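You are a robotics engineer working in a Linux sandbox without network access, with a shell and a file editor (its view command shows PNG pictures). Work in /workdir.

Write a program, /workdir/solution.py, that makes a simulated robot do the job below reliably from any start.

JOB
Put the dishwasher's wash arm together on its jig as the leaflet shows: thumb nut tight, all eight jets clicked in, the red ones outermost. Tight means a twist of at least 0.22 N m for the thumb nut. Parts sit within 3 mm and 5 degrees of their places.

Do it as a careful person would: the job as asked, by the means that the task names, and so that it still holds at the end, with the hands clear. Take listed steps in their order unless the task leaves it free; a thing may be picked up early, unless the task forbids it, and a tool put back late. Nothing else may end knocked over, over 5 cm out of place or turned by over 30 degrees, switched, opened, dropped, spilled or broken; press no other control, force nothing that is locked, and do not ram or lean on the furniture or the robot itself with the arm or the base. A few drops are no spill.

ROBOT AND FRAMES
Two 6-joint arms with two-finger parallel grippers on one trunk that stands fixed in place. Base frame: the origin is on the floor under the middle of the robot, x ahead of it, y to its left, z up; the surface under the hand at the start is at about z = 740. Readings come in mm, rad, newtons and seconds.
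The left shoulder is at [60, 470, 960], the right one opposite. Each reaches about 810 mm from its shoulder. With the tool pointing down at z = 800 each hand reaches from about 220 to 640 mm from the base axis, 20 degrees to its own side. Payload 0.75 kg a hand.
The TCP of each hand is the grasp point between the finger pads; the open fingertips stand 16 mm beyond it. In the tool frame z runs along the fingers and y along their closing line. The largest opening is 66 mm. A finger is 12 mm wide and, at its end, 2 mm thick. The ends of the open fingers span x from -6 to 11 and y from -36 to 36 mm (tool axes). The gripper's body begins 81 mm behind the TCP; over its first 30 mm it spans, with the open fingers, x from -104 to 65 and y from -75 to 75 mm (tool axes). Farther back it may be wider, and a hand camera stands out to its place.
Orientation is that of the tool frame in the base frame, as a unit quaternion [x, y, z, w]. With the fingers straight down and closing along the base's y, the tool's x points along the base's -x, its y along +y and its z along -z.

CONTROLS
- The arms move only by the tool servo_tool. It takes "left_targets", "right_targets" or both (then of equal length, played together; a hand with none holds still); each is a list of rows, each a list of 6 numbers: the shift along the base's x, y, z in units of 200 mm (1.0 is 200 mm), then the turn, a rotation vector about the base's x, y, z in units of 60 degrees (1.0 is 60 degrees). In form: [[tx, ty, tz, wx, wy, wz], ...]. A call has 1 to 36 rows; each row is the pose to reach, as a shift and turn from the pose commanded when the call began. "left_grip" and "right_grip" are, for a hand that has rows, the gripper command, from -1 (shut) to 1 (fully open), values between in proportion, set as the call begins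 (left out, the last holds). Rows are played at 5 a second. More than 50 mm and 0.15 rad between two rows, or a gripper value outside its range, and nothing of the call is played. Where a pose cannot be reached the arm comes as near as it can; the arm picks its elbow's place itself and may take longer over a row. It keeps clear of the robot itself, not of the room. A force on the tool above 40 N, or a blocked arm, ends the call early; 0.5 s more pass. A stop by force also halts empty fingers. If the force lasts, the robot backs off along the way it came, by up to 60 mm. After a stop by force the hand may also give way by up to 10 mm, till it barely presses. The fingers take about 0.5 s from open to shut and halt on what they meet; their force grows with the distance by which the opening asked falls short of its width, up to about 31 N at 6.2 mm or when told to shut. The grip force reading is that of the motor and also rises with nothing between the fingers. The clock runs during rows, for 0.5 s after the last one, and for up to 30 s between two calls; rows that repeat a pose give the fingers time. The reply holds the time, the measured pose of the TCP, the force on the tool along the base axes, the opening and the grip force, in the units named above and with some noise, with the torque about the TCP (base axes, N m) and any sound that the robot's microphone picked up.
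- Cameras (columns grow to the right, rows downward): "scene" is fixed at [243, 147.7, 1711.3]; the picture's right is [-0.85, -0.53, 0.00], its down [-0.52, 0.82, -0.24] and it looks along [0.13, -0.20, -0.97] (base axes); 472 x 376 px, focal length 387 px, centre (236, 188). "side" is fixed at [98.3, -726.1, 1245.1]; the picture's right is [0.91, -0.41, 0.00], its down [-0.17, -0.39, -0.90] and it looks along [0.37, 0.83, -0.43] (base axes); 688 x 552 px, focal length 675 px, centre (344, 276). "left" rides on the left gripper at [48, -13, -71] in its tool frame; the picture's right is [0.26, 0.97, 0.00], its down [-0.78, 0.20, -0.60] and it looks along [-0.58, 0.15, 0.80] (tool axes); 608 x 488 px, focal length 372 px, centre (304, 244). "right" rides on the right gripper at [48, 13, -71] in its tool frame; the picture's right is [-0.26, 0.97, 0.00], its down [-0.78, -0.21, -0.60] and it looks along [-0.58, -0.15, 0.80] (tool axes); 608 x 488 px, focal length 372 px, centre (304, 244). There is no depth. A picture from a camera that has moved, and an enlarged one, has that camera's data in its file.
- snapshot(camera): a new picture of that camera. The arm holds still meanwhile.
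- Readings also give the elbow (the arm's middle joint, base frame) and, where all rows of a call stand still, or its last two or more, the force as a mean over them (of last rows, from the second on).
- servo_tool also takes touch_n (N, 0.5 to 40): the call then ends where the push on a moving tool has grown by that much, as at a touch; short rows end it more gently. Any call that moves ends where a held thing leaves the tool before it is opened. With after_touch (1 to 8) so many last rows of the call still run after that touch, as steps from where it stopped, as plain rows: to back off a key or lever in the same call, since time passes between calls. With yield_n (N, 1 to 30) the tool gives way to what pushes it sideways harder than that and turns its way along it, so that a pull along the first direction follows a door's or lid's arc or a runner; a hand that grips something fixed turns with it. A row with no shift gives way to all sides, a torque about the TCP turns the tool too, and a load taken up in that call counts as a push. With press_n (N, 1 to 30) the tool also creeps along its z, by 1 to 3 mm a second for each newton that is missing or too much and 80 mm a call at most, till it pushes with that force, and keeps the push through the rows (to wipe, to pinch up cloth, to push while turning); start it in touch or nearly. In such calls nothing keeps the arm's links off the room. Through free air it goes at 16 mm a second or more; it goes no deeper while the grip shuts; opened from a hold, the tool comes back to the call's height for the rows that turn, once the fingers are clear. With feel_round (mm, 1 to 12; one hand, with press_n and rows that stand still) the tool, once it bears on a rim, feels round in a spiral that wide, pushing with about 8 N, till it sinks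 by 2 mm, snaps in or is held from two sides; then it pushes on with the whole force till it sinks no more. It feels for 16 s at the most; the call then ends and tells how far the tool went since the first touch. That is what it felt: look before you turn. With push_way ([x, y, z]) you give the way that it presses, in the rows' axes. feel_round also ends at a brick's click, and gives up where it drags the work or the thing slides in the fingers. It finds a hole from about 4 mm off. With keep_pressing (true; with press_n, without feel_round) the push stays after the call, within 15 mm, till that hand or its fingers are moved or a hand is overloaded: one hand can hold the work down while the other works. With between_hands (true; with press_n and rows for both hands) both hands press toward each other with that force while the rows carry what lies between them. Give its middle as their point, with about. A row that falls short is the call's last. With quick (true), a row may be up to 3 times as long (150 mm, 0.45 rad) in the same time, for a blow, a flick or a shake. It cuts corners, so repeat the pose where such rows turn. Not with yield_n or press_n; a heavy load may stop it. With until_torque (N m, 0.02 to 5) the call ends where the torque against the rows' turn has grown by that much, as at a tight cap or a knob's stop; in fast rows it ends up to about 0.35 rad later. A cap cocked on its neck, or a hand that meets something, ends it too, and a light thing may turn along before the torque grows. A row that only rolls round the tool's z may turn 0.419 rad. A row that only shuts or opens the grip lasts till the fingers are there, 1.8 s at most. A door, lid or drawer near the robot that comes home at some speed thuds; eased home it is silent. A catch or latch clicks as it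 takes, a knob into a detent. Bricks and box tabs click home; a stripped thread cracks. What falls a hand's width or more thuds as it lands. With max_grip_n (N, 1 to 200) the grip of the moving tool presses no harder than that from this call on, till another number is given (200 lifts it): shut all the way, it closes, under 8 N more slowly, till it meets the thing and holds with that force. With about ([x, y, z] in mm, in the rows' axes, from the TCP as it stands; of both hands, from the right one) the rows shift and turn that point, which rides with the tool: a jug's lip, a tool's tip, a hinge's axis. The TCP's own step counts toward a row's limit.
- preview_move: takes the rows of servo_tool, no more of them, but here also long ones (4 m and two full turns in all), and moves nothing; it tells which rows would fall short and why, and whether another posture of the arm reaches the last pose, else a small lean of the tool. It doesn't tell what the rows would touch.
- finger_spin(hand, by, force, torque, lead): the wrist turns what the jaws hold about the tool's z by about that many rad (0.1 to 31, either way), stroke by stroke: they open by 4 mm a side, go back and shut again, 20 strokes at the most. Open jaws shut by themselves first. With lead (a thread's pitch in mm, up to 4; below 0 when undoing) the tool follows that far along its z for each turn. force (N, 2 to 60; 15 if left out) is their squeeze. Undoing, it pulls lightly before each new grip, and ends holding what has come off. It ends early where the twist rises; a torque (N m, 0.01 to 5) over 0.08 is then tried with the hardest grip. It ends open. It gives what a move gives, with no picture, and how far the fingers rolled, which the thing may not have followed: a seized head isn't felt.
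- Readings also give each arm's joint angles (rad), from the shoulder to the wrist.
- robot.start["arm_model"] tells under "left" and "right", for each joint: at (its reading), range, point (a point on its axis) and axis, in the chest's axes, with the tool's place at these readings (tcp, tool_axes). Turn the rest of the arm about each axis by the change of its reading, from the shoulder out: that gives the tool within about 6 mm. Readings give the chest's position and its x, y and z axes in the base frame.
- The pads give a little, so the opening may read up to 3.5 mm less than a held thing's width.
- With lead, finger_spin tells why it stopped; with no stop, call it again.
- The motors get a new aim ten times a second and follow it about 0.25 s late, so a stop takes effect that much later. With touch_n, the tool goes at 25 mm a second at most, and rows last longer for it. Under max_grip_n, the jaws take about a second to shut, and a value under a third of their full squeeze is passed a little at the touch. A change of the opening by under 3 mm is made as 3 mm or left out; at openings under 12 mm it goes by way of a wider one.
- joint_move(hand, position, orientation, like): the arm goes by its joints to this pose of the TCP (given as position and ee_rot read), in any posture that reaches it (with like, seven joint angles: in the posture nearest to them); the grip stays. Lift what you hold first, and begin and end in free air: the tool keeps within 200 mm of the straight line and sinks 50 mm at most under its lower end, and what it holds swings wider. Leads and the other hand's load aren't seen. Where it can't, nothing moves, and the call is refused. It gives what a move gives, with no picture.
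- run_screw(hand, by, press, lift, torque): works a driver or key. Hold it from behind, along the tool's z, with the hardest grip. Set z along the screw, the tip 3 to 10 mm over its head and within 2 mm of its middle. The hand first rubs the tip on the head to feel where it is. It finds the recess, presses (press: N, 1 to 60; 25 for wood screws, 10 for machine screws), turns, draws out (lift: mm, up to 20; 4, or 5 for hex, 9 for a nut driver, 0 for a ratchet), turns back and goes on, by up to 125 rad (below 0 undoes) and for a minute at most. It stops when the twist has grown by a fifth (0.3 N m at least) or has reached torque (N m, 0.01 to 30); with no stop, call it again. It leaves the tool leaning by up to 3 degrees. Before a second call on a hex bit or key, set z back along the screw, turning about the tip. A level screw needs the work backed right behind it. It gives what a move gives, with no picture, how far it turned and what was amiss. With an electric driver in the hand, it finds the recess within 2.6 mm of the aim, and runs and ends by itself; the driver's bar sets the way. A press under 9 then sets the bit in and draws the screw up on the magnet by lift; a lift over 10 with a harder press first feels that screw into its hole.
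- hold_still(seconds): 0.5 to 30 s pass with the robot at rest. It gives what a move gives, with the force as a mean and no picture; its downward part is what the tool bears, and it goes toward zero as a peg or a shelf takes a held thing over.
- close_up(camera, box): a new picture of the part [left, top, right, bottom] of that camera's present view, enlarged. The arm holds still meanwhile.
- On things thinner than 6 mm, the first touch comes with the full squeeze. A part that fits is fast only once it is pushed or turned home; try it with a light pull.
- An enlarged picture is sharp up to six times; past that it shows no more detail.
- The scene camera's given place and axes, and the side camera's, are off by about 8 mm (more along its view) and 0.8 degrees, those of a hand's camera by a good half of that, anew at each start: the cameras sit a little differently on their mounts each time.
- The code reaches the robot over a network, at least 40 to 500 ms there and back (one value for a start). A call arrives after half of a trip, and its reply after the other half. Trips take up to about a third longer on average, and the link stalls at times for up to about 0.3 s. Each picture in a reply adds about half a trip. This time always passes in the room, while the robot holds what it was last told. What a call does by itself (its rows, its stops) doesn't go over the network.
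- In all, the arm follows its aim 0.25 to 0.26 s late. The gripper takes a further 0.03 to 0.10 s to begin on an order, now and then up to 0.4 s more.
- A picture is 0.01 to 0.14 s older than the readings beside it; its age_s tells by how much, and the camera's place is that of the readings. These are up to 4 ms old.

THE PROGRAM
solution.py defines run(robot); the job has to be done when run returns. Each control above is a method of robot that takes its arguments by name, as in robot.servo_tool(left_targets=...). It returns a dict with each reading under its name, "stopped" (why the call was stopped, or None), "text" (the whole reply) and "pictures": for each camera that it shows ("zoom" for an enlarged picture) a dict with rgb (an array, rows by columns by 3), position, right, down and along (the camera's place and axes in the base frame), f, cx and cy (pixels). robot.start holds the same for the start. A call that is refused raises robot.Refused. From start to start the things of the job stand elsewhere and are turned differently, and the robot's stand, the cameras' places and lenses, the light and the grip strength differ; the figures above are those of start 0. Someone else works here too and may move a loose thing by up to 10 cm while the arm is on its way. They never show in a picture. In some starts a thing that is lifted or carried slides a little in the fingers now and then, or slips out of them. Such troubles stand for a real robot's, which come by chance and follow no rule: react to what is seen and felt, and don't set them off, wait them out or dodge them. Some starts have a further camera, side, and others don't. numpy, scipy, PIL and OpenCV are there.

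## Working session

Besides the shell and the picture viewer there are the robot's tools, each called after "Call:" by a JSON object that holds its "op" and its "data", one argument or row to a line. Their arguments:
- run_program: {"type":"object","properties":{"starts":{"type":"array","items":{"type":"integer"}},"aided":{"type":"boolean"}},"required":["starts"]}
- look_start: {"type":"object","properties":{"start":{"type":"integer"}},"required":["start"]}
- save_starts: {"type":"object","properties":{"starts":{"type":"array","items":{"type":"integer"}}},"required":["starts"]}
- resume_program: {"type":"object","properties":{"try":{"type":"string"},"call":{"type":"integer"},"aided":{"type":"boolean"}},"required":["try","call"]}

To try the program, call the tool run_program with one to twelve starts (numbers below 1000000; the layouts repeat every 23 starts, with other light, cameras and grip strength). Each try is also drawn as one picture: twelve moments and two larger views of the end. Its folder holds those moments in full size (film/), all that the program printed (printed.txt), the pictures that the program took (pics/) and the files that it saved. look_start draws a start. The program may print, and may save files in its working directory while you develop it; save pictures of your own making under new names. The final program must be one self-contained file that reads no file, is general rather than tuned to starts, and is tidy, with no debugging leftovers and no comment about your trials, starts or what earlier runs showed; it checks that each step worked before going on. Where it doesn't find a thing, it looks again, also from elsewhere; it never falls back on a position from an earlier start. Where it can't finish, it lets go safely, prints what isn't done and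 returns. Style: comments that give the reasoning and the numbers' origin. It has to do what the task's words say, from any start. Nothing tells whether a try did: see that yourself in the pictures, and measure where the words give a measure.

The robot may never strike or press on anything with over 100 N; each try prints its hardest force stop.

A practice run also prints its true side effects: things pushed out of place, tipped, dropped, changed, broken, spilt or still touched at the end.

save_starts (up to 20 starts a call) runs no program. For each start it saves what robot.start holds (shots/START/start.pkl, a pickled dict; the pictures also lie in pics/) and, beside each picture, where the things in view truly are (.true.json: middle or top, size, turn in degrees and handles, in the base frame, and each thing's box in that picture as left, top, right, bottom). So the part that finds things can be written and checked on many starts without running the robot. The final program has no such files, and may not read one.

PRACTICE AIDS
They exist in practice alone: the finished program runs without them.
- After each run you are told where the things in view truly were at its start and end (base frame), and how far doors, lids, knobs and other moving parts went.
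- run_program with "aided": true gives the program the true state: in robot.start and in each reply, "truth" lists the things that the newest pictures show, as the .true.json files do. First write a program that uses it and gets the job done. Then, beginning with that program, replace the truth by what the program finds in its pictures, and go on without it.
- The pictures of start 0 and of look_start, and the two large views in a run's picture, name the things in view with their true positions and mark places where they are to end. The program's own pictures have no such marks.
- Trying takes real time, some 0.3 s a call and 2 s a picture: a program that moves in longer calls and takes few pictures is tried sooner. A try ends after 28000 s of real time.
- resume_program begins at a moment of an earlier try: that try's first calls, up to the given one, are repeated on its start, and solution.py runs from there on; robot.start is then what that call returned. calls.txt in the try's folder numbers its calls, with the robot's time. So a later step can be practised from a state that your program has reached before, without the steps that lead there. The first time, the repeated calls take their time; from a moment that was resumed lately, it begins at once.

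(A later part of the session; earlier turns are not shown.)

```bash
cd /workdir && cat src/p3_vision.py
```

```text
# ---------------------------------------------------------------- seeing: fitting shapes to edges

class View:
    """A picture with its camera, whose pose T has the columns right, down, along."""

    def __init__(self, picture, T=None):
        self.rgb, self.f = picture["rgb"], picture["f"]
        self.centre = np.array([picture["cx"], picture["cy"]]) - 0.5
        self.size = np.array(self.rgb.shape[1::-1])
        axes = np.column_stack([picture[k] for k in ("right", "down", "along")])
        self.given = pose(picture["position"], Rotation.from_matrix(axes).as_matrix())
        self.T = self.given if T is None else T
        # The root of the brightness makes edges in shade count about as much as those in glare.
        self.image = cv2.GaussianBlur(16 * np.sqrt(self.rgb.astype(np.float32) + 8), (0, 0), 0.8)

    def project(self, points):
        v = apply(inverse(self.T), points)
        return v[..., :2] / np.maximum(v[..., 2:], 1.0) * self.f + self.centre

    def shows(self, points, border=4):
        uv = self.project(points)
        return ((uv > border) & (uv < self.size - 1 - border)).all(-1) & ((points - self.T[:3, 3]) @ self.T[:3, 2] > 10)

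    def ray(self, uv):
        return unit(self.T[:3, :3] @ np.r_[(np.asarray(uv) - self.centre) / self.f, 1])

    def on_level(self, uv, z):
        ray = self.ray(uv)
        return self.T[:3, 3] + ray * (z - self.T[2, 3]) / ray[2]

    def pixels(self, image, uv):
        uv = uv.astype(np.float32)
        return cv2.remap(image, uv[..., 0], uv[..., 1], cv2.INTER_LINEAR, borderMode=cv2.BORDER_REPLICATE)


def hidden(eye, points, things, grow=-0.3):
    """Which points lie behind one of the things, these taken as grow mm larger."""
    out = np.zeros(len(points), bool)
    rays = points - eye
    for thing in things:
        centre, radius = thing.ball()
        along = np.clip(rays @ (centre - eye) / (rays * rays).sum(1), 0, 1)
        near = np.flatnonzero(~out & (np.linalg.norm(eye + along[:, None] * rays - centre, axis=1) < radius + 2))
        if not len(near):
            continue
        start, way = apply(inverse(thing.T), eye), rays[near] @ thing.T[:3, :3]
        for P in thing.shape.solids:
            rate = way @ P[:, :3].T + 1e-12
            t = -(P[:, :3] @ start + P[:, 3] - grow) / rate
            out[near] |= np.where(rate < 0, t, 0).max(1).clip(0) < np.where(rate > 0, t, 1).min(1).clip(None, 1)
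    return out


def visible_edges(view, thing, others, masks=(), spacing=4.0):
    """The thing's edge samples (own frame) that the view shows, about spacing px apart.

    masks are things of less sure outline (the own hand); they hide a little more."""
    eye = view.T[:3, 3]
    E = thing.shape.samples(apply(inverse(thing.T), eye))
    E = E[view.shows(apply(thing.T, E[:, :3]))]
    if not len(E):
        return E
    points = apply(thing.T, E[:, :3])
    per_mm = np.linalg.norm(view.project(points + E[:, 3:6] @ thing.T[:3, :3].T) - view.project(points), axis=1)
    keep = E[:, 6] % np.maximum(1, np.round(spacing / (per_mm + 1e-6))) == 0
    E, points = E[keep], points[keep]
    return E[~(hidden(eye, points, [thing] + [t for t in others if t is not thing]) | hidden(eye, points, masks, 0.8))]


def edge_geometry(view, thing, E):
    """Pixels and picture normals of edge samples, their points, and px along the normal per mm."""
    points = apply(thing.T, E[:, :3])
    uv = view.project(points)
    tangent = view.project(points + 0.05 * E[:, 3:6] @ thing.T[:3, :3].T) - uv
    normal = tangent[:, ::-1] * [-1, 1] / (np.linalg.norm(tangent, axis=1)[:, None] + 1e-12)
    depth = (points - view.T[:3, 3]) @ view.T[:3, 2]
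    slope = np.column_stack([normal * view.f, -((uv - view.centre) * normal).sum(1)]) / depth[:, None]
    return uv, normal, points, slope @ view.T[:3, :3].T


def nearest_edge(view, uv, normal, spread):
    """Offset (px) along each normal to the likeliest edge of the picture, and trust in it (0 to 1)."""
    d = np.arange(-2.5 * spread - 1.5, 2.5 * spread + 1.6, 0.5)
    line = uv[:, None] + d[:, None] * normal[:, None]
    sideways = 1.5 * normal[:, None, ::-1] * [-1, 1]
    left, middle, right = (view.pixels(view.image, line + k * sideways) for k in (-1, 0, 1))
    profile = (left + middle + right) / 3
    across = np.linalg.norm(profile[:, 2:] - profile[:, :-2], axis=2)
    # An edge that runs another way than the model's changes sideways, too, and counts less.
    strength = (across - 0.5 * np.linalg.norm(right - left, axis=2)[:, 1:-1] / 3)[:, 1:-1]
    d = d[2:-2]
    peak = (across[:, 1:-1] >= across[:, 2:]) & (across[:, 1:-1] > across[:, :-2])
    score = peak * np.clip(strength - 2, 0, 30) * np.exp(-0.5 * (d / spread) ** 2)
    row, best = np.arange(len(uv)), score.argmax(1)
    a, b, c = (across[row, best + k] for k in range(3))
    offset = d[best] + np.clip(0.25 * (a - c) / np.minimum(a - 2 * b + c, -1e-6), -0.5, 0.5)
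    return offset, np.clip((strength[row, best] - 2.5) / 8, 0, 1) * (score.max(1) > 0)


EDGE_NOISE = 0.8       # px; twice the scatter, since neighbouring samples share their errors
FINE = (3, 2, 1.4, 1.2)
WIDE = (8, 7, 6, 5, 4) + FINE


def fit(sights, free, spreads=FINE, others=(), masks=()):
    """Moves cameras and things till the things' edges lie on the pictures' edges.

    sights maps each view to the things in it; others and masks only hide. free maps a thing, or a
    tuple of views from one camera, to its 6 x k matrix of likely errors: the columns are steps (see
    nudged) of one standard deviation. Returns each thing's support (the share of its visible samples
    that lie on an edge, and their number) and the covariances."""
    slots, size = {}, 0
    for key, basis in free.items():
        slots[key], size = slice(size, size + basis.shape[1]), size + basis.shape[1]
    movers = {key: key if isinstance(key, tuple) else (key,) for key in free}
    first = {key: movers[key][0].T for key in free}
    x, H = np.zeros(size), np.eye(size)
    for count, spread in enumerate(spreads):
        if count == 0 or spread == FINE[1]:
            pairs = [(v, t, visible_edges(v, t, [*things, *others], masks)) for v, things in sights.items() for t in things]
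            pairs = [pair for pair in pairs if len(pair[2])]
        H, g, tally = np.eye(size), -x, {t: np.zeros(2) for things in sights.values() for t in things}
        for view, thing, E in pairs:
            uv, normal, points, slope = edge_geometry(view, thing, E)
            offset, trust = nearest_edge(view, uv, normal, spread)
            tally[thing] += [((np.abs(offset) < 1.3) * np.minimum(1, 3 * trust)).sum(), len(E)]
            weight = trust / (1 + (offset / (0.8 * spread)) ** 2) ** 2 / max(EDGE_NOISE, 0.5 * spread) ** 2
            J = np.zeros((len(E), size))
            for key, basis in free.items():
                sign = 1 if key is thing else -1 if view in movers[key] else 0
                if sign:
                    lever = points - movers[key][0].T[:3, 3]
                    J[:, slots[key]] = sign * np.hstack([slope, np.cross(lever, slope)]) @ basis
            H += J.T @ (J * weight[:, None])
            g = g + J.T @ (weight * offset)
        if size:
            x = x + np.linalg.solve(H, g)
        for key, basis in free.items():
            for mover in movers[key]:
                mover.T = nudged(first[key], basis @ x[slots[key]])
    covariance = np.linalg.inv(H)
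    return ({t: (n[0] / max(n[1], 1), int(n[1])) for t, n in tally.items()},
            {key: basis @ covariance[slots[key], slots[key]] @ basis.T for key, basis in free.items()})


def loose(shift, spin=0.0, tilt=0.0, rise=0.0):
    """Likely errors of a thing on a level surface (mm and rad), for fit."""
    return np.diag([shift, shift, rise, tilt, tilt, spin])


def direction_field(image, shrink, blur):
    """Edge directions as (cos 2a, sin 2a), near 1 long on any clear edge, shrunk and blurred."""
    gx, gy = (cv2.Sobel(image, cv2.CV_32F, *k, scale=0.125) for k in ((1, 0), (0, 1)))
    xx, yy, xy = (gx * gx).sum(2), (gy * gy).sum(2), (gx * gy).sum(2)
    field = np.dstack([xx - yy, 2 * xy]) / (xx + yy + 40)[..., None]
    return cv2.GaussianBlur(cv2.resize(field, None, fx=1 / shrink, fy=1 / shrink, interpolation=cv2.INTER_AREA),
                            (0, 0), blur)


def direction_template(uv, normal, shape, weight=1.0):
    template = np.zeros((*shape, 2), np.float32)
    at = np.round(uv).astype(int)
    ok = ((at >= 0) & (at < shape[::-1])).all(1)
    value = np.column_stack([normal[:, 0] ** 2 - normal[:, 1] ** 2, 2 * normal[:, 0] * normal[:, 1]]) * weight
    np.add.at(template, (at[ok, 1], at[ok, 0]), value[ok])
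    return template


def rough_camera_poses(view, things, masks, reach, count=3):
    """Camera poses, turned by up to reach (rad) and moved along the view, under which the edges agree best."""
    parts = [edge_geometry(view, t, E) for t in things for E in [visible_edges(view, t, things, masks)] if len(E)]
    if not parts:
        return []
    uv, normal, points = (np.vstack([part[k] for part in parts]) for k in range(3))
    depth = np.median((points - view.T[:3, 3]) @ view.T[:3, 2])
    field, pad = direction_field(view.image, 4, 0.8), int(reach * view.f / 4) + 2
    padded = cv2.copyMakeBorder(field, pad, pad, pad, pad, cv2.BORDER_CONSTANT)
    found = []
    for spin in np.arange(-int(reach / 0.025), int(reach / 0.025) + 1) * 0.025:
        Q = turn(spin * UP)[:2, :2]
        for scale in (0.94, 0.97, 1, 1.03, 1.06):
            at = (scale * (uv - view.centre) @ Q.T + view.centre + 0.5) / 4 - 0.5
            score = cv2.matchTemplate(padded, direction_template(at, normal @ Q.T, field.shape[:2]), cv2.TM_CCORR)
            _, best, _, place = cv2.minMaxLoc(score)
            found.append((best, spin, scale, (np.array(place) - pad) * 4 / view.f))
    return [view.T @ pose([0, 0, depth * (1 - 1 / scale)], turn([0, 0, -spin]) @ turn([dv, -du, 0]))
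            for _, spin, scale, (du, dv) in sorted(found, key=lambda f: -f[0])[:count]]
```

```bash
cd /workdir && cat src/p4_arm.py
```

```text
# ---------------------------------------------------------------- the arms

class Trouble(Exception):
    """A step didn't work out; whoever catches it looks again and tries anew."""


class Rethink(Trouble):
    """A closer look has spoilt a plan; the map is still good."""


def about(axis, angle):
    """Rotation matrices about x, y or z (0, 1, 2), for one angle or many."""
    angle = np.asarray(angle, float)
    R = np.zeros(angle.shape + (3, 3))
    i, j = (axis + 1) % 3, (axis + 2) % 3
    R[..., axis, axis] = 1
    R[..., i, i] = R[..., j, j] = np.cos(angle)
    R[..., j, i], R[..., i, j] = np.sin(angle), -np.sin(angle)
    return R


JOINTS = [0, 1, 3, 4, 5, 6]            # of the seven readings; the third joint doesn't move


class Kinematics:
    """Waist, shoulder, elbow and a wrist of three joints that meet in a point.

    The angles are: the arm's bearing, the upper arm's lean, the elbow's bend (0: straight),
    forearm roll, wrist pitch and tool roll. Sizes and ranges come from the robot's arm model."""

    def __init__(self, start, hand):
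        model = start["arm_model"][hand]
        shoulder, elbow, wrist = (np.array(model["point"][i]) for i in (1, 3, 5))
        self.shoulder = shoulder + start["chest position"]
        self.upper, self.fore = np.linalg.norm(elbow - shoulder), np.linalg.norm(wrist - elbow)
        self.tool = np.linalg.norm(model["tcp"] - wrist)
        crank = angle_between(elbow - shoulder, UP) * np.sign(model["at"][1] + 0.2) - model["at"][1]
        self.zero = np.array([0, crank, -crank, 0, 0, 0])
        mirror = np.sign(model["axis"][0][2])
        self.signs = np.array([mirror, 1, 1, mirror, 1, mirror])
        self.low, self.high = np.array(model["range"])[JOINTS].T + self.zero
        # A straight elbow or wrist counts as an end, too: there the joints race for a small move.
        self.low[[2, 3, 4]], self.high[3] = (0.2, -2.2, 0.15), 2.2

    def from_readings(self, angles, position):
        """The angles as read (to 0.5 mrad), made finer by the position, which is read to 0.1 mm."""
        q = np.array(angles)[JOINTS] * self.signs + self.zero
        J = self.jacobian(q)[:3]
        return q + J.T @ np.linalg.solve(J @ J.T + 100 ** 2 * np.eye(3), position - self.forward(q)[0][:3, 3])

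    def forward(self, q):
        """The tool's pose, and a point on each joint's axis with that axis."""
        waist = about(2, q[0])
        fore = waist @ about(1, q[1] + q[2] - np.pi / 2)
        rolled = fore @ about(0, q[3])
        hand = rolled @ about(1, q[4]) @ about(0, q[5])
        elbow = self.shoulder + self.upper * (waist @ about(1, q[1]))[:, 2]
        wrist = elbow + self.fore * fore[:, 0]
        T = pose(wrist + self.tool * hand[:, 0], hand[:, ::-1] * [-1, 1, 1])
        return (T, np.array([self.shoulder, self.shoulder, elbow, wrist, wrist, wrist]),
                np.array([UP, waist[:, 1], waist[:, 1], fore[:, 0], rolled[:, 1], hand[:, 0]]))

    def jacobian(self, q):
        T, points, axes = self.forward(q)
        return np.vstack([np.cross(axes, T[:3, 3] - points).T, axes.T])

    def joints(self, T):
        """The angles for one tool pose or many, with the elbow up and the wrist pitched down."""
        R = T[..., :3, :3]
        v = T[..., :3, 3] - self.tool * R[..., 2] - self.shoulder
        far = np.linalg.norm(v, axis=-1)
        bend = np.arccos(np.clip((far ** 2 - self.upper ** 2 - self.fore ** 2) / (2 * self.upper * self.fore), -1, 1))
        lean = np.arccos(v[..., 2] / far) - np.arctan2(self.fore * np.sin(bend), self.upper + self.fore * np.cos(bend))
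        bearing = np.arctan2(v[..., 1], v[..., 0])
        fore = about(2, bearing) @ about(1, lean + bend - np.pi / 2)
        W = np.swapaxes(fore, -1, -2) @ (R[..., ::-1] * [1, 1, -1])
        return np.stack([bearing, lean, bend, np.arctan2(W[..., 1, 0], -W[..., 2, 0]),
                         np.arccos(np.clip(W[..., 0, 0], -1, 1)), np.arctan2(W[..., 0, 1], W[..., 0, 2])], axis=-1)

    def slack(self, q):
        """The least angle left to a joint's end."""
        return np.minimum(q - self.low, self.high - q).min(-1)

    def off_deck(self, q):
        """Whether the hand is clear of the deck that the arms stand on. Previews of moves put the zone
        that the robot keeps out of at 122 mm before and 135 mm below the shoulders; 8 mm are added."""
        points = apply(self.forward(q)[0], np.vstack([BODY_SKIN, FINGER_SKIN + 20 * Y_AXIS, -20 * Y_AXIS + FINGER_SKIN * [1, -1, 1]]))
        return not ((points - self.shoulder)[:, [0, 2]] < [130, -127]).all(1).any()


class Calibration:
    """Learns from pictures how the true tool pose differs from the one that the motors report.

    A Kalman filter over: an offset of each joint, of the tool, of the arm's foot, sag in
    proportion to reach, and a small rest that holds only near the posture where it was seen."""

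    SPREAD = np.r_[[0.02, 0.02, 0.02, 0.04, 0.04, 0.04], [2, 2, 2, 0.01, 0.01], [15, 15, 10, 0.012, 0.012],
                   [0.004, 0.004, 0.004], [0.4, 0.4, 0.4, 0.0015, 0.0015, 0.0015]]

    def __init__(self, kinematics):
        self.kinematics = kinematics
        self.x, self.P, self.last = np.zeros(len(self.SPREAD)), np.diag(self.SPREAD ** 2), None

    def kept(self, q):
        return 0.0 if self.last is None else np.exp(-np.linalg.norm(q - self.last) / 0.7)

    def effects(self, q):
        T, points, axes = self.kinematics.forward(q)
        p, R, J = T[:3, 3], T[:3, :3], self.kinematics.jacobian(q)
        foot = np.block([[np.eye(3), np.cross(np.eye(3)[:2], p - points[0]).T], [np.zeros((3, 3)), np.eye(3)[:, :2]]])
        lever = (np.cross(p - points, -UP) * axes).sum(1) / [1, 500, 300, 200, 200, 1]
        return np.hstack([J, np.kron(np.eye(2), R)[:, :5], foot, (J * lever)[:, [1, 2, 4]], np.eye(6)])

    def state_at(self, q):
        fade = np.r_[np.ones(len(self.x) - 6), np.full(6, self.kept(q))]
        return self.x * fade, self.P * np.outer(fade, fade) + np.diag((1 - fade ** 2) * self.SPREAD ** 2)

    def error(self, q):
        return self.effects(q) @ self.state_at(q)[0]

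    def doubt(self, q):
        """Covariance of the true tool pose."""
        A = self.effects(q)
        return A @ self.state_at(q)[1] @ A.T

    def loosen(self, share):
        """Takes back some of the trust in what was learnt."""
        self.P = self.P + np.diag((share * self.SPREAD) ** 2)

    def learn(self, q, change, covariance):
        """Takes in a fit that began at the expected pose, with doubt(q) as its prior."""
        A, (x, P) = self.effects(q), self.state_at(q)
        S = A @ P @ A.T
        gain = P @ A.T @ np.linalg.inv(S)
        self.x, self.P, self.last = x + gain @ change, P - gain @ (S - covariance) @ gain.T, q


def nominal_mount(hand):
    """The hand camera in the tool frame, as the robot's description gives it."""
    s = 1 if hand == "right" else -1
    axes = [[-0.256 * s, 0.967, 0], [-0.776, -0.205 * s, -0.597], [-0.577, -0.153 * s, 0.802]]
    return pose([48, 12.7 * s, -71], Rotation.from_matrix(np.transpose(axes)).as_matrix())


# A joint stays put till its command leads it by about this much (rad; from slow moves to and fro).
PLAY = np.array([2.5, 16, 6, 2, 2, 3]) / 1000
STILL = np.array([0.4, 1.5, 0.8, 2, 2, 4]) / 1000      # less than this is no move of a joint


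def eased(rows):
    """Shares of a way, one a row, that start and end gently and go 1 / rows of it at the fastest."""
    n = int(np.pi / 2 * rows) + 1
    return 0.5 - 0.5 * np.cos(np.pi * np.arange(1, n + 1) / n)


class Arm:
    """One arm. All poses that go in and out are true ones, in the frame of the table's map."""

    def __init__(self, robot, hand):
        self.robot, self.hand, self.reply = robot, hand, robot.start
        self.kinematics = Kinematics(robot.start, hand)
        self.calibration = Calibration(self.kinematics)
        self.mount, self.mount_known = nominal_mount(hand), False
        self.lead = np.zeros(6)            # how far the command is ahead of the joints
        self.side = np.zeros(6)            # the way that each joint moved last
        self.held, self.hold, self.in_hand, self.parked = None, None, None, False

    # --- readings

    def reading(self, name):
        return self.reply[f"{self.hand}_{name}"]

    @property
    def gap(self):
        return self.reading("finger_gap")

    @property
    def q(self):
        return self.kinematics.from_readings(self.reading("joint angles"), self.reading("position"))

    @property
    def T(self):
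        return self.pose_at(self.q)

    def pose_at(self, q):
        return nudged(self.kinematics.forward(q)[0], self.calibration.error(q))

    def joints_for(self, T):
        q = self.kinematics.joints(T)
        for _ in range(3):
            error = self.calibration.error(q)
            q = self.kinematics.joints(pose(T[:3, 3] - error[:3], turn(-error[3:]) @ T[:3, :3]))
        return q

    def holds(self):
        """Whether the fingers are still on the thing; the pads give by up to 3.5 mm."""
        return self.held is not None and self.gap > self.hold.width - 5

    def masks(self):
        """What hides the bench from the hand's camera."""
        fingers = Thing("fingers", self.T, finger_shape(self.gap))
        return [fingers] + ([self.held.moved(self.T @ self.in_hand)] if self.held else [])

    # --- moving

    def send(self, commands, **options):
        """Plays joint commands as rows, from the command that stands; returns why it stopped, if so."""
        base = self.q + self.lead
        options = {f"{self.hand}_grip" if k == "grip" else k: v for k, v in options.items()}
        for i in range(0, len(commands), 20):
            start = self.kinematics.forward(base)[0]
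            rows = [(step_between(start, self.kinematics.forward(c)[0]) / np.repeat([200, np.pi / 3], 3)).tolist()
                    for c in commands[i:i + 20]]
            self.reply = self.robot.servo_tool(**{f"{self.hand}_targets": rows}, **options)
            if self.reply["stopped"]:
                self.lead = np.zeros(6)
                return self.reply["stopped"]
            base = commands[i:i + 20][-1]
        self.lead = np.clip(base - self.q, -0.08, 0.08)
        return None

    def filled(self, commands, mm=47.0, rad=0.14):
        """The commands with others put in between, so that no row is longer than mm and rad."""
        out, last = [], self.q + self.lead
        for c in commands:
            step = step_between(self.kinematics.forward(last)[0], self.kinematics.forward(c)[0])
            n = int(max(np.linalg.norm(step[:3]) / mm, np.linalg.norm(step[3:]) / rad, np.abs(c - last).max() / 0.3)) + 1
            out += [last + (c - last) * (k + 1) / n for k in range(n)]
            last = c
        return out

    def follow(self, path, wait=1, play=1.0, **options):
        """Moves through joint angles, one a row. A joint that turns back is led through its play."""
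        before, side, commands = self.q, self.side, []
        for q in path:
            side = np.where(np.abs(q - before) > STILL, np.sign(q - before), side)
            commands.append(q + self.lead + play * PLAY * (side - self.side))
            before = q
        stop = self.send(self.filled(commands + commands[-1:] * wait), **options)
        self.side = side
        if stop:
            raise Trouble(f"the {self.hand} arm was stopped: {stop}")

    def nearest_joints(self, T):
        return np.clip(self.joints_for(T), self.kinematics.low + 0.01, self.kinematics.high - 0.01)

    def line(self, start, T, mm=12.0, rad=0.07):
        """Joint angles along the straight way from start to T."""
        step = step_between(start, T)
        shares = eased(max(np.linalg.norm(step[:3]) / mm, np.linalg.norm(step[3:]) / rad))
        return [self.nearest_joints(nudged(start, step * share)) for share in shares]

    def sweep(self, start, q):
        """Joint angles along the straight way in joint space, at up to 40 mm or 0.13 rad a row."""
        rates = [self.kinematics.jacobian(start + share * (q - start)) @ (q - start) for share in (0.2, 0.5, 0.8)]
        rows = max(max(np.linalg.norm(r[:3]) / 55, np.linalg.norm(r[3:]) / 0.17) for r in rates)
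        return [start + share * (q - start) for share in eased(rows)]

    def move(self, T, mm=12.0, **options):
        """Goes straight to T through free air; it ends some millimetres off."""
        self.follow(self.line(self.T, T, mm), **options)

    def step(self, change):
        """A small step (see nudged). The joints' own jolts loosen them, so half the play is enough."""
        q, lead, side = self.q, self.lead, self.side
        weight = np.repeat([1, 40], 3)         # a degree of lean counts as 0.7 mm
        J = self.kinematics.jacobian(q) * weight[:, None]
        wanted, downward = np.linalg.solve(J, weight * change), np.linalg.solve(J, np.r_[-UP, 0, 0, 0])
        # On the way down the wrist makes a small correction rather than that the shoulder or elbow turn back.
        free = (PLAY < 0.005) | (wanted * downward > 0) | (np.abs(wanted) > 0.012) | (change[2] > 0)
        wanted[free], wanted[~free] = np.linalg.lstsq(J[:, free], weight * change, rcond=None)[0], 0
        self.follow([q + wanted], wait=0, play=0.5)
        stuck = (np.abs(self.q - q) < 2 * STILL) & (PLAY > 0.01)
        self.side = np.where(stuck, np.clip(side + (self.lead - lead) / PLAY, -1, 1), self.side)

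    def steer(self, T, drop):
        """One step toward T, down by drop at most. Each new aim is about 0.4 mm off at random, so
        the step takes out only 0.6 of the error; that holds the tool within about 0.6 mm of its line."""
        change = 0.6 * step_between(self.T, T)
        change[2] = max(1.25 * change[2], -drop)
        self.step(change)

    def reach(self, T, within=0.9, drop=5.0):
        """Comes down to T from some millimetres over it, with the sideways error taken out on the way."""
        for _ in range(10):
            miss = step_between(self.T, T)
            aside = np.hypot(*miss[:2])
            if aside < 1.5 * within and abs(miss[2]) < within:
                break
            self.steer(T, drop if aside < 1.5 - miss[2] / 4 else 1.0)
        log('reach', _, step_between(self.T, T) * [1, 1, 1, 57, 57, 57])
        if np.linalg.norm((self.T - T)[:3, 3]) > 3 + within:
            raise Trouble(f"the {self.hand} hand doesn't get to its place")

    def grip(self, gap, force=200, wait=4):
        """Asks for an opening (mm; 0 shuts with the given force) while the arm stays as it is."""
        self.send([self.q + self.lead] * wait, grip=float(np.clip(gap / 33 - 1, -1, 1)), max_grip_n=force)

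    def view(self):
        return View(self.robot.snapshot(camera=self.hand)["pictures"][self.hand], self.T @ self.mount)

    def find_mount(self):
        """Finds where the camera sits on the hand, from the fingers' outlines at several openings."""
        sights = {}
        for gap in (8, 22, 36, 50):
            self.grip(gap)
            view = self.view()
            sights[view] = [Thing("fingers", pose(), finger_shape(self.gap))]
        views, results = tuple(sights), []
        # The cameras are said to be off by some mm and half a degree: start from several places.
        for shift in [np.zeros(3), *(3 * s * self.mount[:3, k] for s in (-1, 1) for k in (0, 1))]:
            for view in views:
                view.T = shifted(self.mount, shift)
            support = fit(sights, {views: np.diag([3, 3, 3, 0.008, 0.008, 0.008])}, WIDE)[0]
            results.append((np.mean([share for share, _ in support.values()]), views[0].T))
        log('mount', self.hand, [round(r[0], 2) for r in results], step_between(self.mount, max(results, key=lambda r: r[0])[1]) * [1, 1, 1, 57, 57, 57])
        score, mount = max(results, key=lambda r: r[0])
        if score < 0.5:
            raise Trouble(f"the {self.hand} fingers aren't seen clearly")
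        self.mount, self.mount_known = mount, True
```

```bash
cd /workdir && cat src/p5_survey.py src/p6_bench.py
```

```text
# ---------------------------------------------------------------- finding the things

TABLE = 741.0          # the mat's level in the map; the calibration takes up any difference
AREA = ((190, 790), (-400, 540))       # x and y of the bench as far as either arm could work on it


def mosaic(robot, camera, area, mm_per_px=0.7):
    """One sharp picture of an area of the bench, put together from enlargements of a fixed camera."""
    whole = View(robot.start["pictures"][camera])
    (x0, x1), (y0, y1) = area
    grid = np.array([[x, y, TABLE + z] for x in np.linspace(x0, x1, 25) for y in np.linspace(y0, y1, 25) for z in (0, 60)])
    uv = whole.project(grid[whole.shows(grid, 0)]) + 0.5
    zoom = float(np.clip(np.linalg.norm(grid.mean(0) - whole.T[:3, 3]) / whole.f / mm_per_px, 1, 6))
    low, high, tile = uv.min(0), uv.max(0), whole.size / zoom
    size = np.ceil((high - low) * zoom).astype(int)
    centre = (whole.centre + 0.5 - low) * zoom
    total, weight = np.zeros((*size[::-1], 3), np.float32), np.zeros(size[::-1], np.float32)
    # Tiles overlap a little and fade into each other, so that their seams make no edges.
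    fade = np.outer(*(np.minimum(np.minimum(np.arange(n), np.arange(n)[::-1]), 12) for n in whole.size[::-1]))
    counts = np.maximum(1, np.ceil((high - low) / tile / 0.95)).astype(int)
    for i, j in np.ndindex(*counts):
        middle = low + (np.array([i, j]) + 0.5) * (high - low) / counts
        if not (np.abs(uv - middle) < tile / 2).all(1).any():
            continue
        corner = np.clip(middle - tile / 2, 0, whole.size - tile)
        part = robot.close_up(camera=camera, box=np.r_[corner, corner + tile].tolist())["pictures"]["zoom"]
        k = zoom * whole.f / part["f"]
        M = np.column_stack([k * np.eye(2), centre - 0.5 - k * (np.array([part["cx"], part["cy"]]) - 0.5)])
        share = cv2.warpAffine(fade.astype(np.float32), M, tuple(size))
        total += share[..., None] * cv2.warpAffine(part["rgb"], M, tuple(size), flags=cv2.INTER_CUBIC,
                                                    borderMode=cv2.BORDER_REPLICATE)
        weight += share
    rgb = (total / np.maximum(weight, 1e-6)[..., None]).round().astype(np.uint8)
    return View({**robot.start["pictures"][camera], "rgb": rgb, "f": zoom * whole.f, "cx": centre[0], "cy": centre[1]})


def colour_mask(view, kind):
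    """Where the picture has this kind's colour. Ratios bear up under any light; 12 quiets dark grain."""
    r, g, b = np.moveaxis(cv2.GaussianBlur(view.rgb.astype(np.float32), (0, 0), 1.0) + 12, 2, 0)
    if kind == "blue jet":
        return (b > 1.28 * g) & (b > 1.5 * r)
    if kind in ("red jet", "tray"):
        return (r > 1.75 * g) & (r > 1.75 * b)
    if kind == "thumb nut":
        return (r > 1.6 * b) & (g > 1.35 * b) & (r > g)
    if kind == "mat":
        return (g > 1.12 * r) & (g > b)
    return np.maximum(np.maximum(r, g), b) < 1.45 * np.minimum(np.minimum(r, g), b)


def silhouette(view, things, box=None):
    """Which pixels (of the box left, top, right, bottom) the things cover."""
    left, top, right, bottom = (0, 0, *view.size) if box is None else box
    out = np.zeros((bottom - top, right - left), np.uint8)
    for thing in things:
        for corners in thing.shape.hulls:
            uv = np.clip(view.project(apply(thing.T, corners)) - [left, top], -4000, 4000)
            cv2.fillConvexPoly(out, cv2.convexHull(np.round(16 * uv).astype(np.int32)), 1, shift=4)
    return out > 0


def colour_share(view, thing, mask, others=()):
    """How much of what the view shows of the thing has the mask's colour, and how many pixels that is."""
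    uv = view.project(apply(thing.T, thing.shape.corners))
    box = np.r_[np.clip(uv.min(0), 0, view.size - 2), np.clip(uv.max(0) + 1, 1, view.size)].astype(int)
    box[2:] = np.maximum(box[2:], box[:2] + 1)
    shown = silhouette(view, [thing], box) & ~silhouette(view, others, box)
    return mask[box[1]:box[3], box[0]:box[2]][shown].sum() / max(shown.sum(), 1), int(shown.sum())


def level_grid(area, level):
    """Points a mm apart over an area at a height above the bench; x runs along the rows."""
    x, y = np.meshgrid(np.arange(*area[0], 1.0), np.arange(*area[1], 1.0))
    return np.dstack([x, y, np.full_like(x, TABLE + level)])


def find_patch(view, kind, area, level):
    """The mat or the tray: the rectangle round the largest patch of its colour, or None."""
    points = level_grid(area, level)
    mask = view.pixels(colour_mask(view, kind).astype(np.uint8), view.project(points)) * view.shows(points)
    mask = cv2.morphologyEx(mask, cv2.MORPH_CLOSE, np.ones((5, 5)))
    mask = cv2.morphologyEx(mask, cv2.MORPH_OPEN, np.ones((25, 25)))        # drops what is as small as a jet
    outlines = cv2.findContours(mask, cv2.RETR_EXTERNAL, cv2.CHAIN_APPROX_SIMPLE)[0]
    if not outlines:
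        return None
    largest = max(outlines, key=cv2.contourArea)
    middle, (length, width), yaw = cv2.minAreaRect(np.vstack(outlines) if kind == "mat" else largest)
    return Thing(kind, pose(np.r_[points[0, 0, :2] + middle, TABLE], turn((yaw + 90 * (width > length)) * DEG * UP)))


def outline_matches(view, kind, area, level, yaws, count):
    """Poses on the bench at which the edges that this kind has at that level best match the picture."""
    points = level_grid(area, level)
    field = direction_field(view.pixels(view.image, view.project(points)), 2, 0.8)
    field *= view.shows(points[::2, ::2])[:field.shape[0], :field.shape[1], None]
    E = SHAPES[kind].edges
    E = E[(np.abs(E[:, 2] - level) < 2.5) & (np.abs(E[:, 5]) < 0.1)]
    best, turns = np.full(field.shape[:2], -1, np.float32), np.zeros(field.shape[:2])
    for yaw in yaws:
        R = turn(yaw * UP)
        at = (E[:, :3] @ R.T)[:, :2] / 2
        half = np.ceil(np.abs(at).max(0)).astype(int)
        template = direction_template(at + half, np.cross(UP, E[:, 3:6] @ R.T), 2 * half[::-1] + 1, 1 / len(E))
        padded = cv2.copyMakeBorder(field, half[1], half[1], half[0], half[0], cv2.BORDER_CONSTANT)
        score = cv2.matchTemplate(padded, template, cv2.TM_CCORR)
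        turns[score > best], best = yaw, np.maximum(score, best)
    found = []
    for _ in range(count):
        u, v = cv2.minMaxLoc(best)[3]
        found.append(pose(points[2 * v, 2 * u] + [0.5, 0.5, -level], turn(turns[v, u] * UP)))
        cv2.circle(best, (u, v), 4, -1, -1)
    return found


# For each kind: the level of its plainest edges, and the turns (degrees) to try.
SEARCHES = {"jig": (6, np.arange(0, 180, 2)), "drainer": (16, np.arange(0, 180, 3)),
            "wash arm": (BAR, np.arange(0, 180, 1.5)), "thumb nut": (18, [0]), "bush": (FLANGE, [0]),
            "thrust ring": (RING_HEIGHT, [0])}
ROUND, JETS = ("bush", "thrust ring", "thumb nut"), {"blue jet": 6, "red jet": 2}


def level_under(point, things):
    """Height of what a small thing would rest on there: the jig's plate, the drainer or the bench."""
    for thing in things:
        height = {"jig": 6, "drainer": 16}.get(thing.kind)
        if height and thing.distance(np.r_[point[:2], TABLE + 3]) < 0:
            return TABLE + height
    return TABLE


def find_thing(view, kind, area, known, masks=()):
    """The likeliest thing of this kind that isn't one of the known ones, or None."""
    level, yaws = SEARCHES[kind]
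    mask, brightness = colour_mask(view, kind), view.rgb.mean(2)
    # Ring and bush have no hue; the one is darker than the bench as a whole, the other lighter.
    mask &= {"thrust ring": brightness < np.median(brightness), "bush": brightness > np.median(brightness)}.get(kind, True)
    best, best_score = None, 0.5
    for T in outline_matches(view, kind, area, level, np.array(yaws) * DEG, 12 if kind in ROUND else 3):
        if kind in ROUND:
            floor = level_under(T[:3, 3], known)
            T[:3, 3] = view.on_level(view.project(T[:3, 3] + level * UP), floor + level) - level * UP
        thing = Thing(kind, T)
        if any(t.distance(thing.p + (level + 1) * UP) < 0 for t in known):
            continue
        score, count = fit({view: [thing]}, {thing: loose(4, 0.03)}, (4, 3) + FINE, known, masks)[0][thing]
        if kind in ROUND:
            score *= min(1, colour_share(view, thing, mask, masks)[0] / 0.6)
        if count > 15 and score > best_score:
            best, best_score = thing, score
    return best


def lying(kind, point, yaw):
    return Thing(kind, pose(point, axes_along(heading(yaw))))


def jet_freedom(jet, shift=2.0):
    """Likely errors of a jet that lies or stands on something; it may also rest aslant on an edge."""
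    basis = np.zeros((6, 5))
    basis[:3, :3], basis[3:, 3:] = np.diag([shift, shift, 0.5]), jet.T[:3, :2] * [0.2, 0.05]
    return basis


def find_jets(view, kind, area, known, masks=()):
    """All jets of this colour but the known ones, the thickest patch of colour first."""
    mask = colour_mask(view, kind)
    same = [t for t in known if t.kind == kind or (kind, t.kind) == ("red jet", "tray")]
    mask &= ~cv2.dilate(silhouette(view, same).astype(np.uint8), np.ones((7, 7))).astype(bool)
    mask = cv2.morphologyEx(mask.astype(np.uint8), cv2.MORPH_CLOSE, np.ones((3, 3)))
    found = []
    for _ in range(40):
        _, radius, _, peak = cv2.minMaxLoc(cv2.distanceTransform(mask, cv2.DIST_L2, 5))
        if radius < 4:
            break
        floor = level_under(view.on_level(peak, TABLE + 11), known)
        centre = view.on_level(peak, floor + JET_RADIUS)
        px_per_mm = view.f / max((centre - view.T[:3, 3]) @ view.T[:3, 2], 1)
        jet = None
        if 4.5 < radius / px_per_mm < 11.5 and all(low < c < high for c, (low, high) in zip(centre, area)):
            guesses = [lying(kind, centre + shift * heading(yaw), yaw)
                       for yaw in np.arange(24) * np.pi / 12 for shift in (-3, 0, 3)]
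            for way, height in ((UP, -JET_END), (-UP, JET_TIP), (UP, -JET_SHOULDER)):
                guesses.append(Thing(kind, pose(view.on_level(peak, floor + height), axes_along(way))))
            jet = best_jet(view, guesses, mask > 0, known + found, masks)
        if jet:
            found.append(jet)
            mask[cv2.dilate(silhouette(view, [jet]).astype(np.uint8), np.ones((5, 5))) > 0] = 0
        cv2.circle(mask, peak, int(radius) + 2, 0, -1)
    return found


def best_jet(view, guesses, mask, others, masks):
    """Refines the guesses that cover the most colour and the least else; returns the best, or None."""
    def cover(jet):
        share, count = colour_share(view, jet, mask)
        return count * (share - 0.45)

    best, best_score = None, 0.0
    guesses = sorted(guesses, key=cover, reverse=True)
    tried = []
    for jet in guesses:
        if len(tried) == 3:
            break
        if all(angle_between(jet.axis, axis) > 0.9 for axis in tried):
            tried.append(jet.axis)
            support = fit({view: [jet]}, {jet: jet_freedom(jet)}, FINE, others, masks)[0][jet][0]
            score = cover(jet) * (1 + support)
            if score > best_score and support > 0.5 and colour_share(view, jet, mask, masks)[0] > 0.55:
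                best, best_score = jet, score
    return best


# ---------------------------------------------------------------- the map of the bench

class Bench:
    """Where everything is. The first survey sets the frame; the arms are calibrated against it."""

    def __init__(self, robot):
        self.robot, self.things, self.scene_camera, self.area = robot, [], None, AREA
        self.failures = []                 # tool poses at which something went wrong

    def all(self, *kinds, fitted=None):
        return [t for t in self.things if t.kind in kinds and fitted in (None, t.fitted)]

    def one(self, kind):
        if not self.all(kind):
            raise Trouble(f"the {kind} isn't in sight")
        return self.all(kind)[0]

    def freedom(self, thing, shift):
        """Likely errors of a thing's place in the map, for fit; None for what can't have moved."""
        if thing.kind == "jig":
            return None
        if thing.kind in JETS and not thing.fitted:
            return jet_freedom(thing, shift)
        if thing.kind in JETS:
            return loose(0.2, 0, 0.01, shift)
        if thing.kind in ROUND:
            return loose(shift, 0, 0.02, 0.4)
        return loose(shift, shift / 150, 0.002, 0.3)

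    def survey(self, view=None):
        """Finds all loose things anew with the scene camera. The arms have to be out of its way."""
        view = view or mosaic(self.robot, "scene", self.area)
        first = self.scene_camera is None
        if first:
            mat = find_patch(view, "mat", AREA, 0)
            if not mat:
                raise Trouble("the mat isn't in sight")
            fit({view: [mat]}, {mat: loose(3, 0.01)}, (4, 3) + FINE)
            # Parts lie on the mat or close by; beyond it stand the leaflet and the next station.
            corners = apply(mat.T, mat.shape.corners)
            self.area = np.column_stack([corners.min(0)[:2] - [40, 40], corners.max(0)[:2] + [45, 190]])
            self.things = [mat]
        else:
            view.T = self.scene_camera
        before = self.things
        self.things = [t for t in before if t.fitted or t.kind in ("mat", "jig")]
        self.things += filter(None, [find_patch(view, "tray", self.area + [[-60, 0], [0, 120]], 20)])
        self.search(view, before)
        if first:
            # The known sizes and the level bench correct the camera's height and tilt, and so the map's scale.
            free = {t: jet_freedom(t, 20) if t.kind in JETS else loose(20, 0.03) for t in self.things}
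            fit({view: self.things}, {**free, (view,): np.diag([8, 8, 15, 0.014, 0.014, 0.014])})
            self.scene_camera = view.T

    def search(self, view, before=(), masks=()):
        """Adds to the map what it lacks and the view shows; before are places worth trying first."""
        for kind in SEARCHES:
            for old in [t for t in before if t.kind == kind and not self.all(kind)]:
                if fit({view: [old]}, {old: self.freedom(old, 1)}, FINE, self.things, masks)[0][old][0] > 0.7:
                    self.things.append(old)
            if not self.all(kind):
                self.things += filter(None, [find_thing(view, kind, self.area, self.things, masks)])
        for kind, count in JETS.items():
            self.things += find_jets(view, kind, self.area, self.things, masks)[:count - len(self.all(kind))]

    def look(self, arm, focus=None):
        """Takes a picture with the hand's camera, learns from it where the hand truly is, and, with a
        thing in focus, where that thing is. Returns the view and each thing's support in it."""
        view, q, expected = arm.view(), arm.q, arm.T
        masks = arm.masks()
        things = [t for t in self.things if t is not arm.held]
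        poses = {t: t.T for t in things}
        for attempt in range(3):
            basis = np.linalg.cholesky(arm.calibration.doubt(q))
            basis[:3] += np.cross(basis[3:].T, view.T[:3, 3] - expected[:3, 3]).T
            nominal = view.T = expected @ arm.mount
            # How far, as an angle at the camera, the bench may be from where it is expected in the picture.
            unsure = np.linalg.norm(basis[3:]) + np.linalg.norm(basis[:3]) / (nominal[2, 3] - TABLE + 50)
            starts = [nominal] if unsure < 0.03 else rough_camera_poses(view, things, masks, min(2 * unsure, 0.2))
            results = []
            for view.T in starts:
                free = {t: self.freedom(t, 2.0 if t is focus else 0.2 if t.fitted else 0.7) for t in things}
                free = {(view,): basis, **{t: b for t, b in free.items() if b is not None}}
                support, doubts = fit({view: things}, free, FINE if unsure < 0.008 else WIDE[2:], masks=masks)
                share, count = np.array(list(support.values())).T
                results.append(((share * count).sum() / (count.sum() + 20), view.T, doubts[view, ], support,
                                {t: t.T for t in things}))
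                for t in things:
                    t.T = poses[t]
            score, view.T, doubt, support, seen = max(results, key=lambda r: r[0], default=(0, nominal, 0, 0, 0))
            log('look', arm.hand, 'unsure %.3f score %.2f' % (unsure, score), step_between(expected, view.T @ inverse(arm.mount)) * [1, 1, 1, 57, 57, 57], view=view, things=[t.moved(seen[t]) for t in things] if seen else [], masks=masks)
            if score > 0.5:
                break
            arm.calibration.loosen(0.15 * (attempt + 1))
        else:
            raise Trouble(f"the {arm.hand} hand's picture doesn't match the map")
        actual = view.T @ inverse(arm.mount)
        shift = np.eye(6)
        shift[:3, 3:] = np.cross(np.eye(3), actual[:3, 3] - view.T[:3, 3]).T
        arm.calibration.learn(q, step_between(expected, actual), shift @ doubt @ shift.T)
        if focus:
            focus.T = seen[focus]
        return view, support

    # --- room for the hand

    def clearance(self, T, gap, skip=(), held=None, reach=0.0, standin=None):
        """Least distance (mm) between the hand at T and everything else; its body counts 6 mm larger.

        held are further points in the tool frame, standin a further thing; up to x = reach there is room."""
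        finger = FINGER_SKIN + [0, gap / 2, 0]
        parts = [finger, finger * [1, -1, 1], BODY_SKIN] + ([] if held is None else [held])
        points = apply(T, np.vstack(parts))
        extra = np.repeat([0, 0, 6, 0][:len(parts)], [len(p) for p in parts])
        height = points[:, 2] - TABLE
        (_, far), (_, left) = self.area
        # A fingertip may brush the bench. The leaflet leans back from the mat's far edge by over 15 degrees;
        # the next station's parts are under 180 mm high.
        room = np.minimum.reduce([3 * height - 2 * extra, max(far - 45, reach) + 0.27 * height - points[:, 0],
                                  np.maximum(left - 20 - points[:, 1], height - 180)])
        least = (room - extra).min()
        low = height < 140
        points, extra = points[low], extra[low]
        for thing in [t for t in self.things if t not in skip and t.kind != "mat"] + ([standin] if standin else []):
            local = apply(inverse(thing.T), points)
            near = ((local > thing.shape.low - 25) & (local < thing.shape.high + 25)).all(1)
            if near.any():
                least = min(least, (thing.distance(points[near]) - extra[near]).min())
        return least
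```

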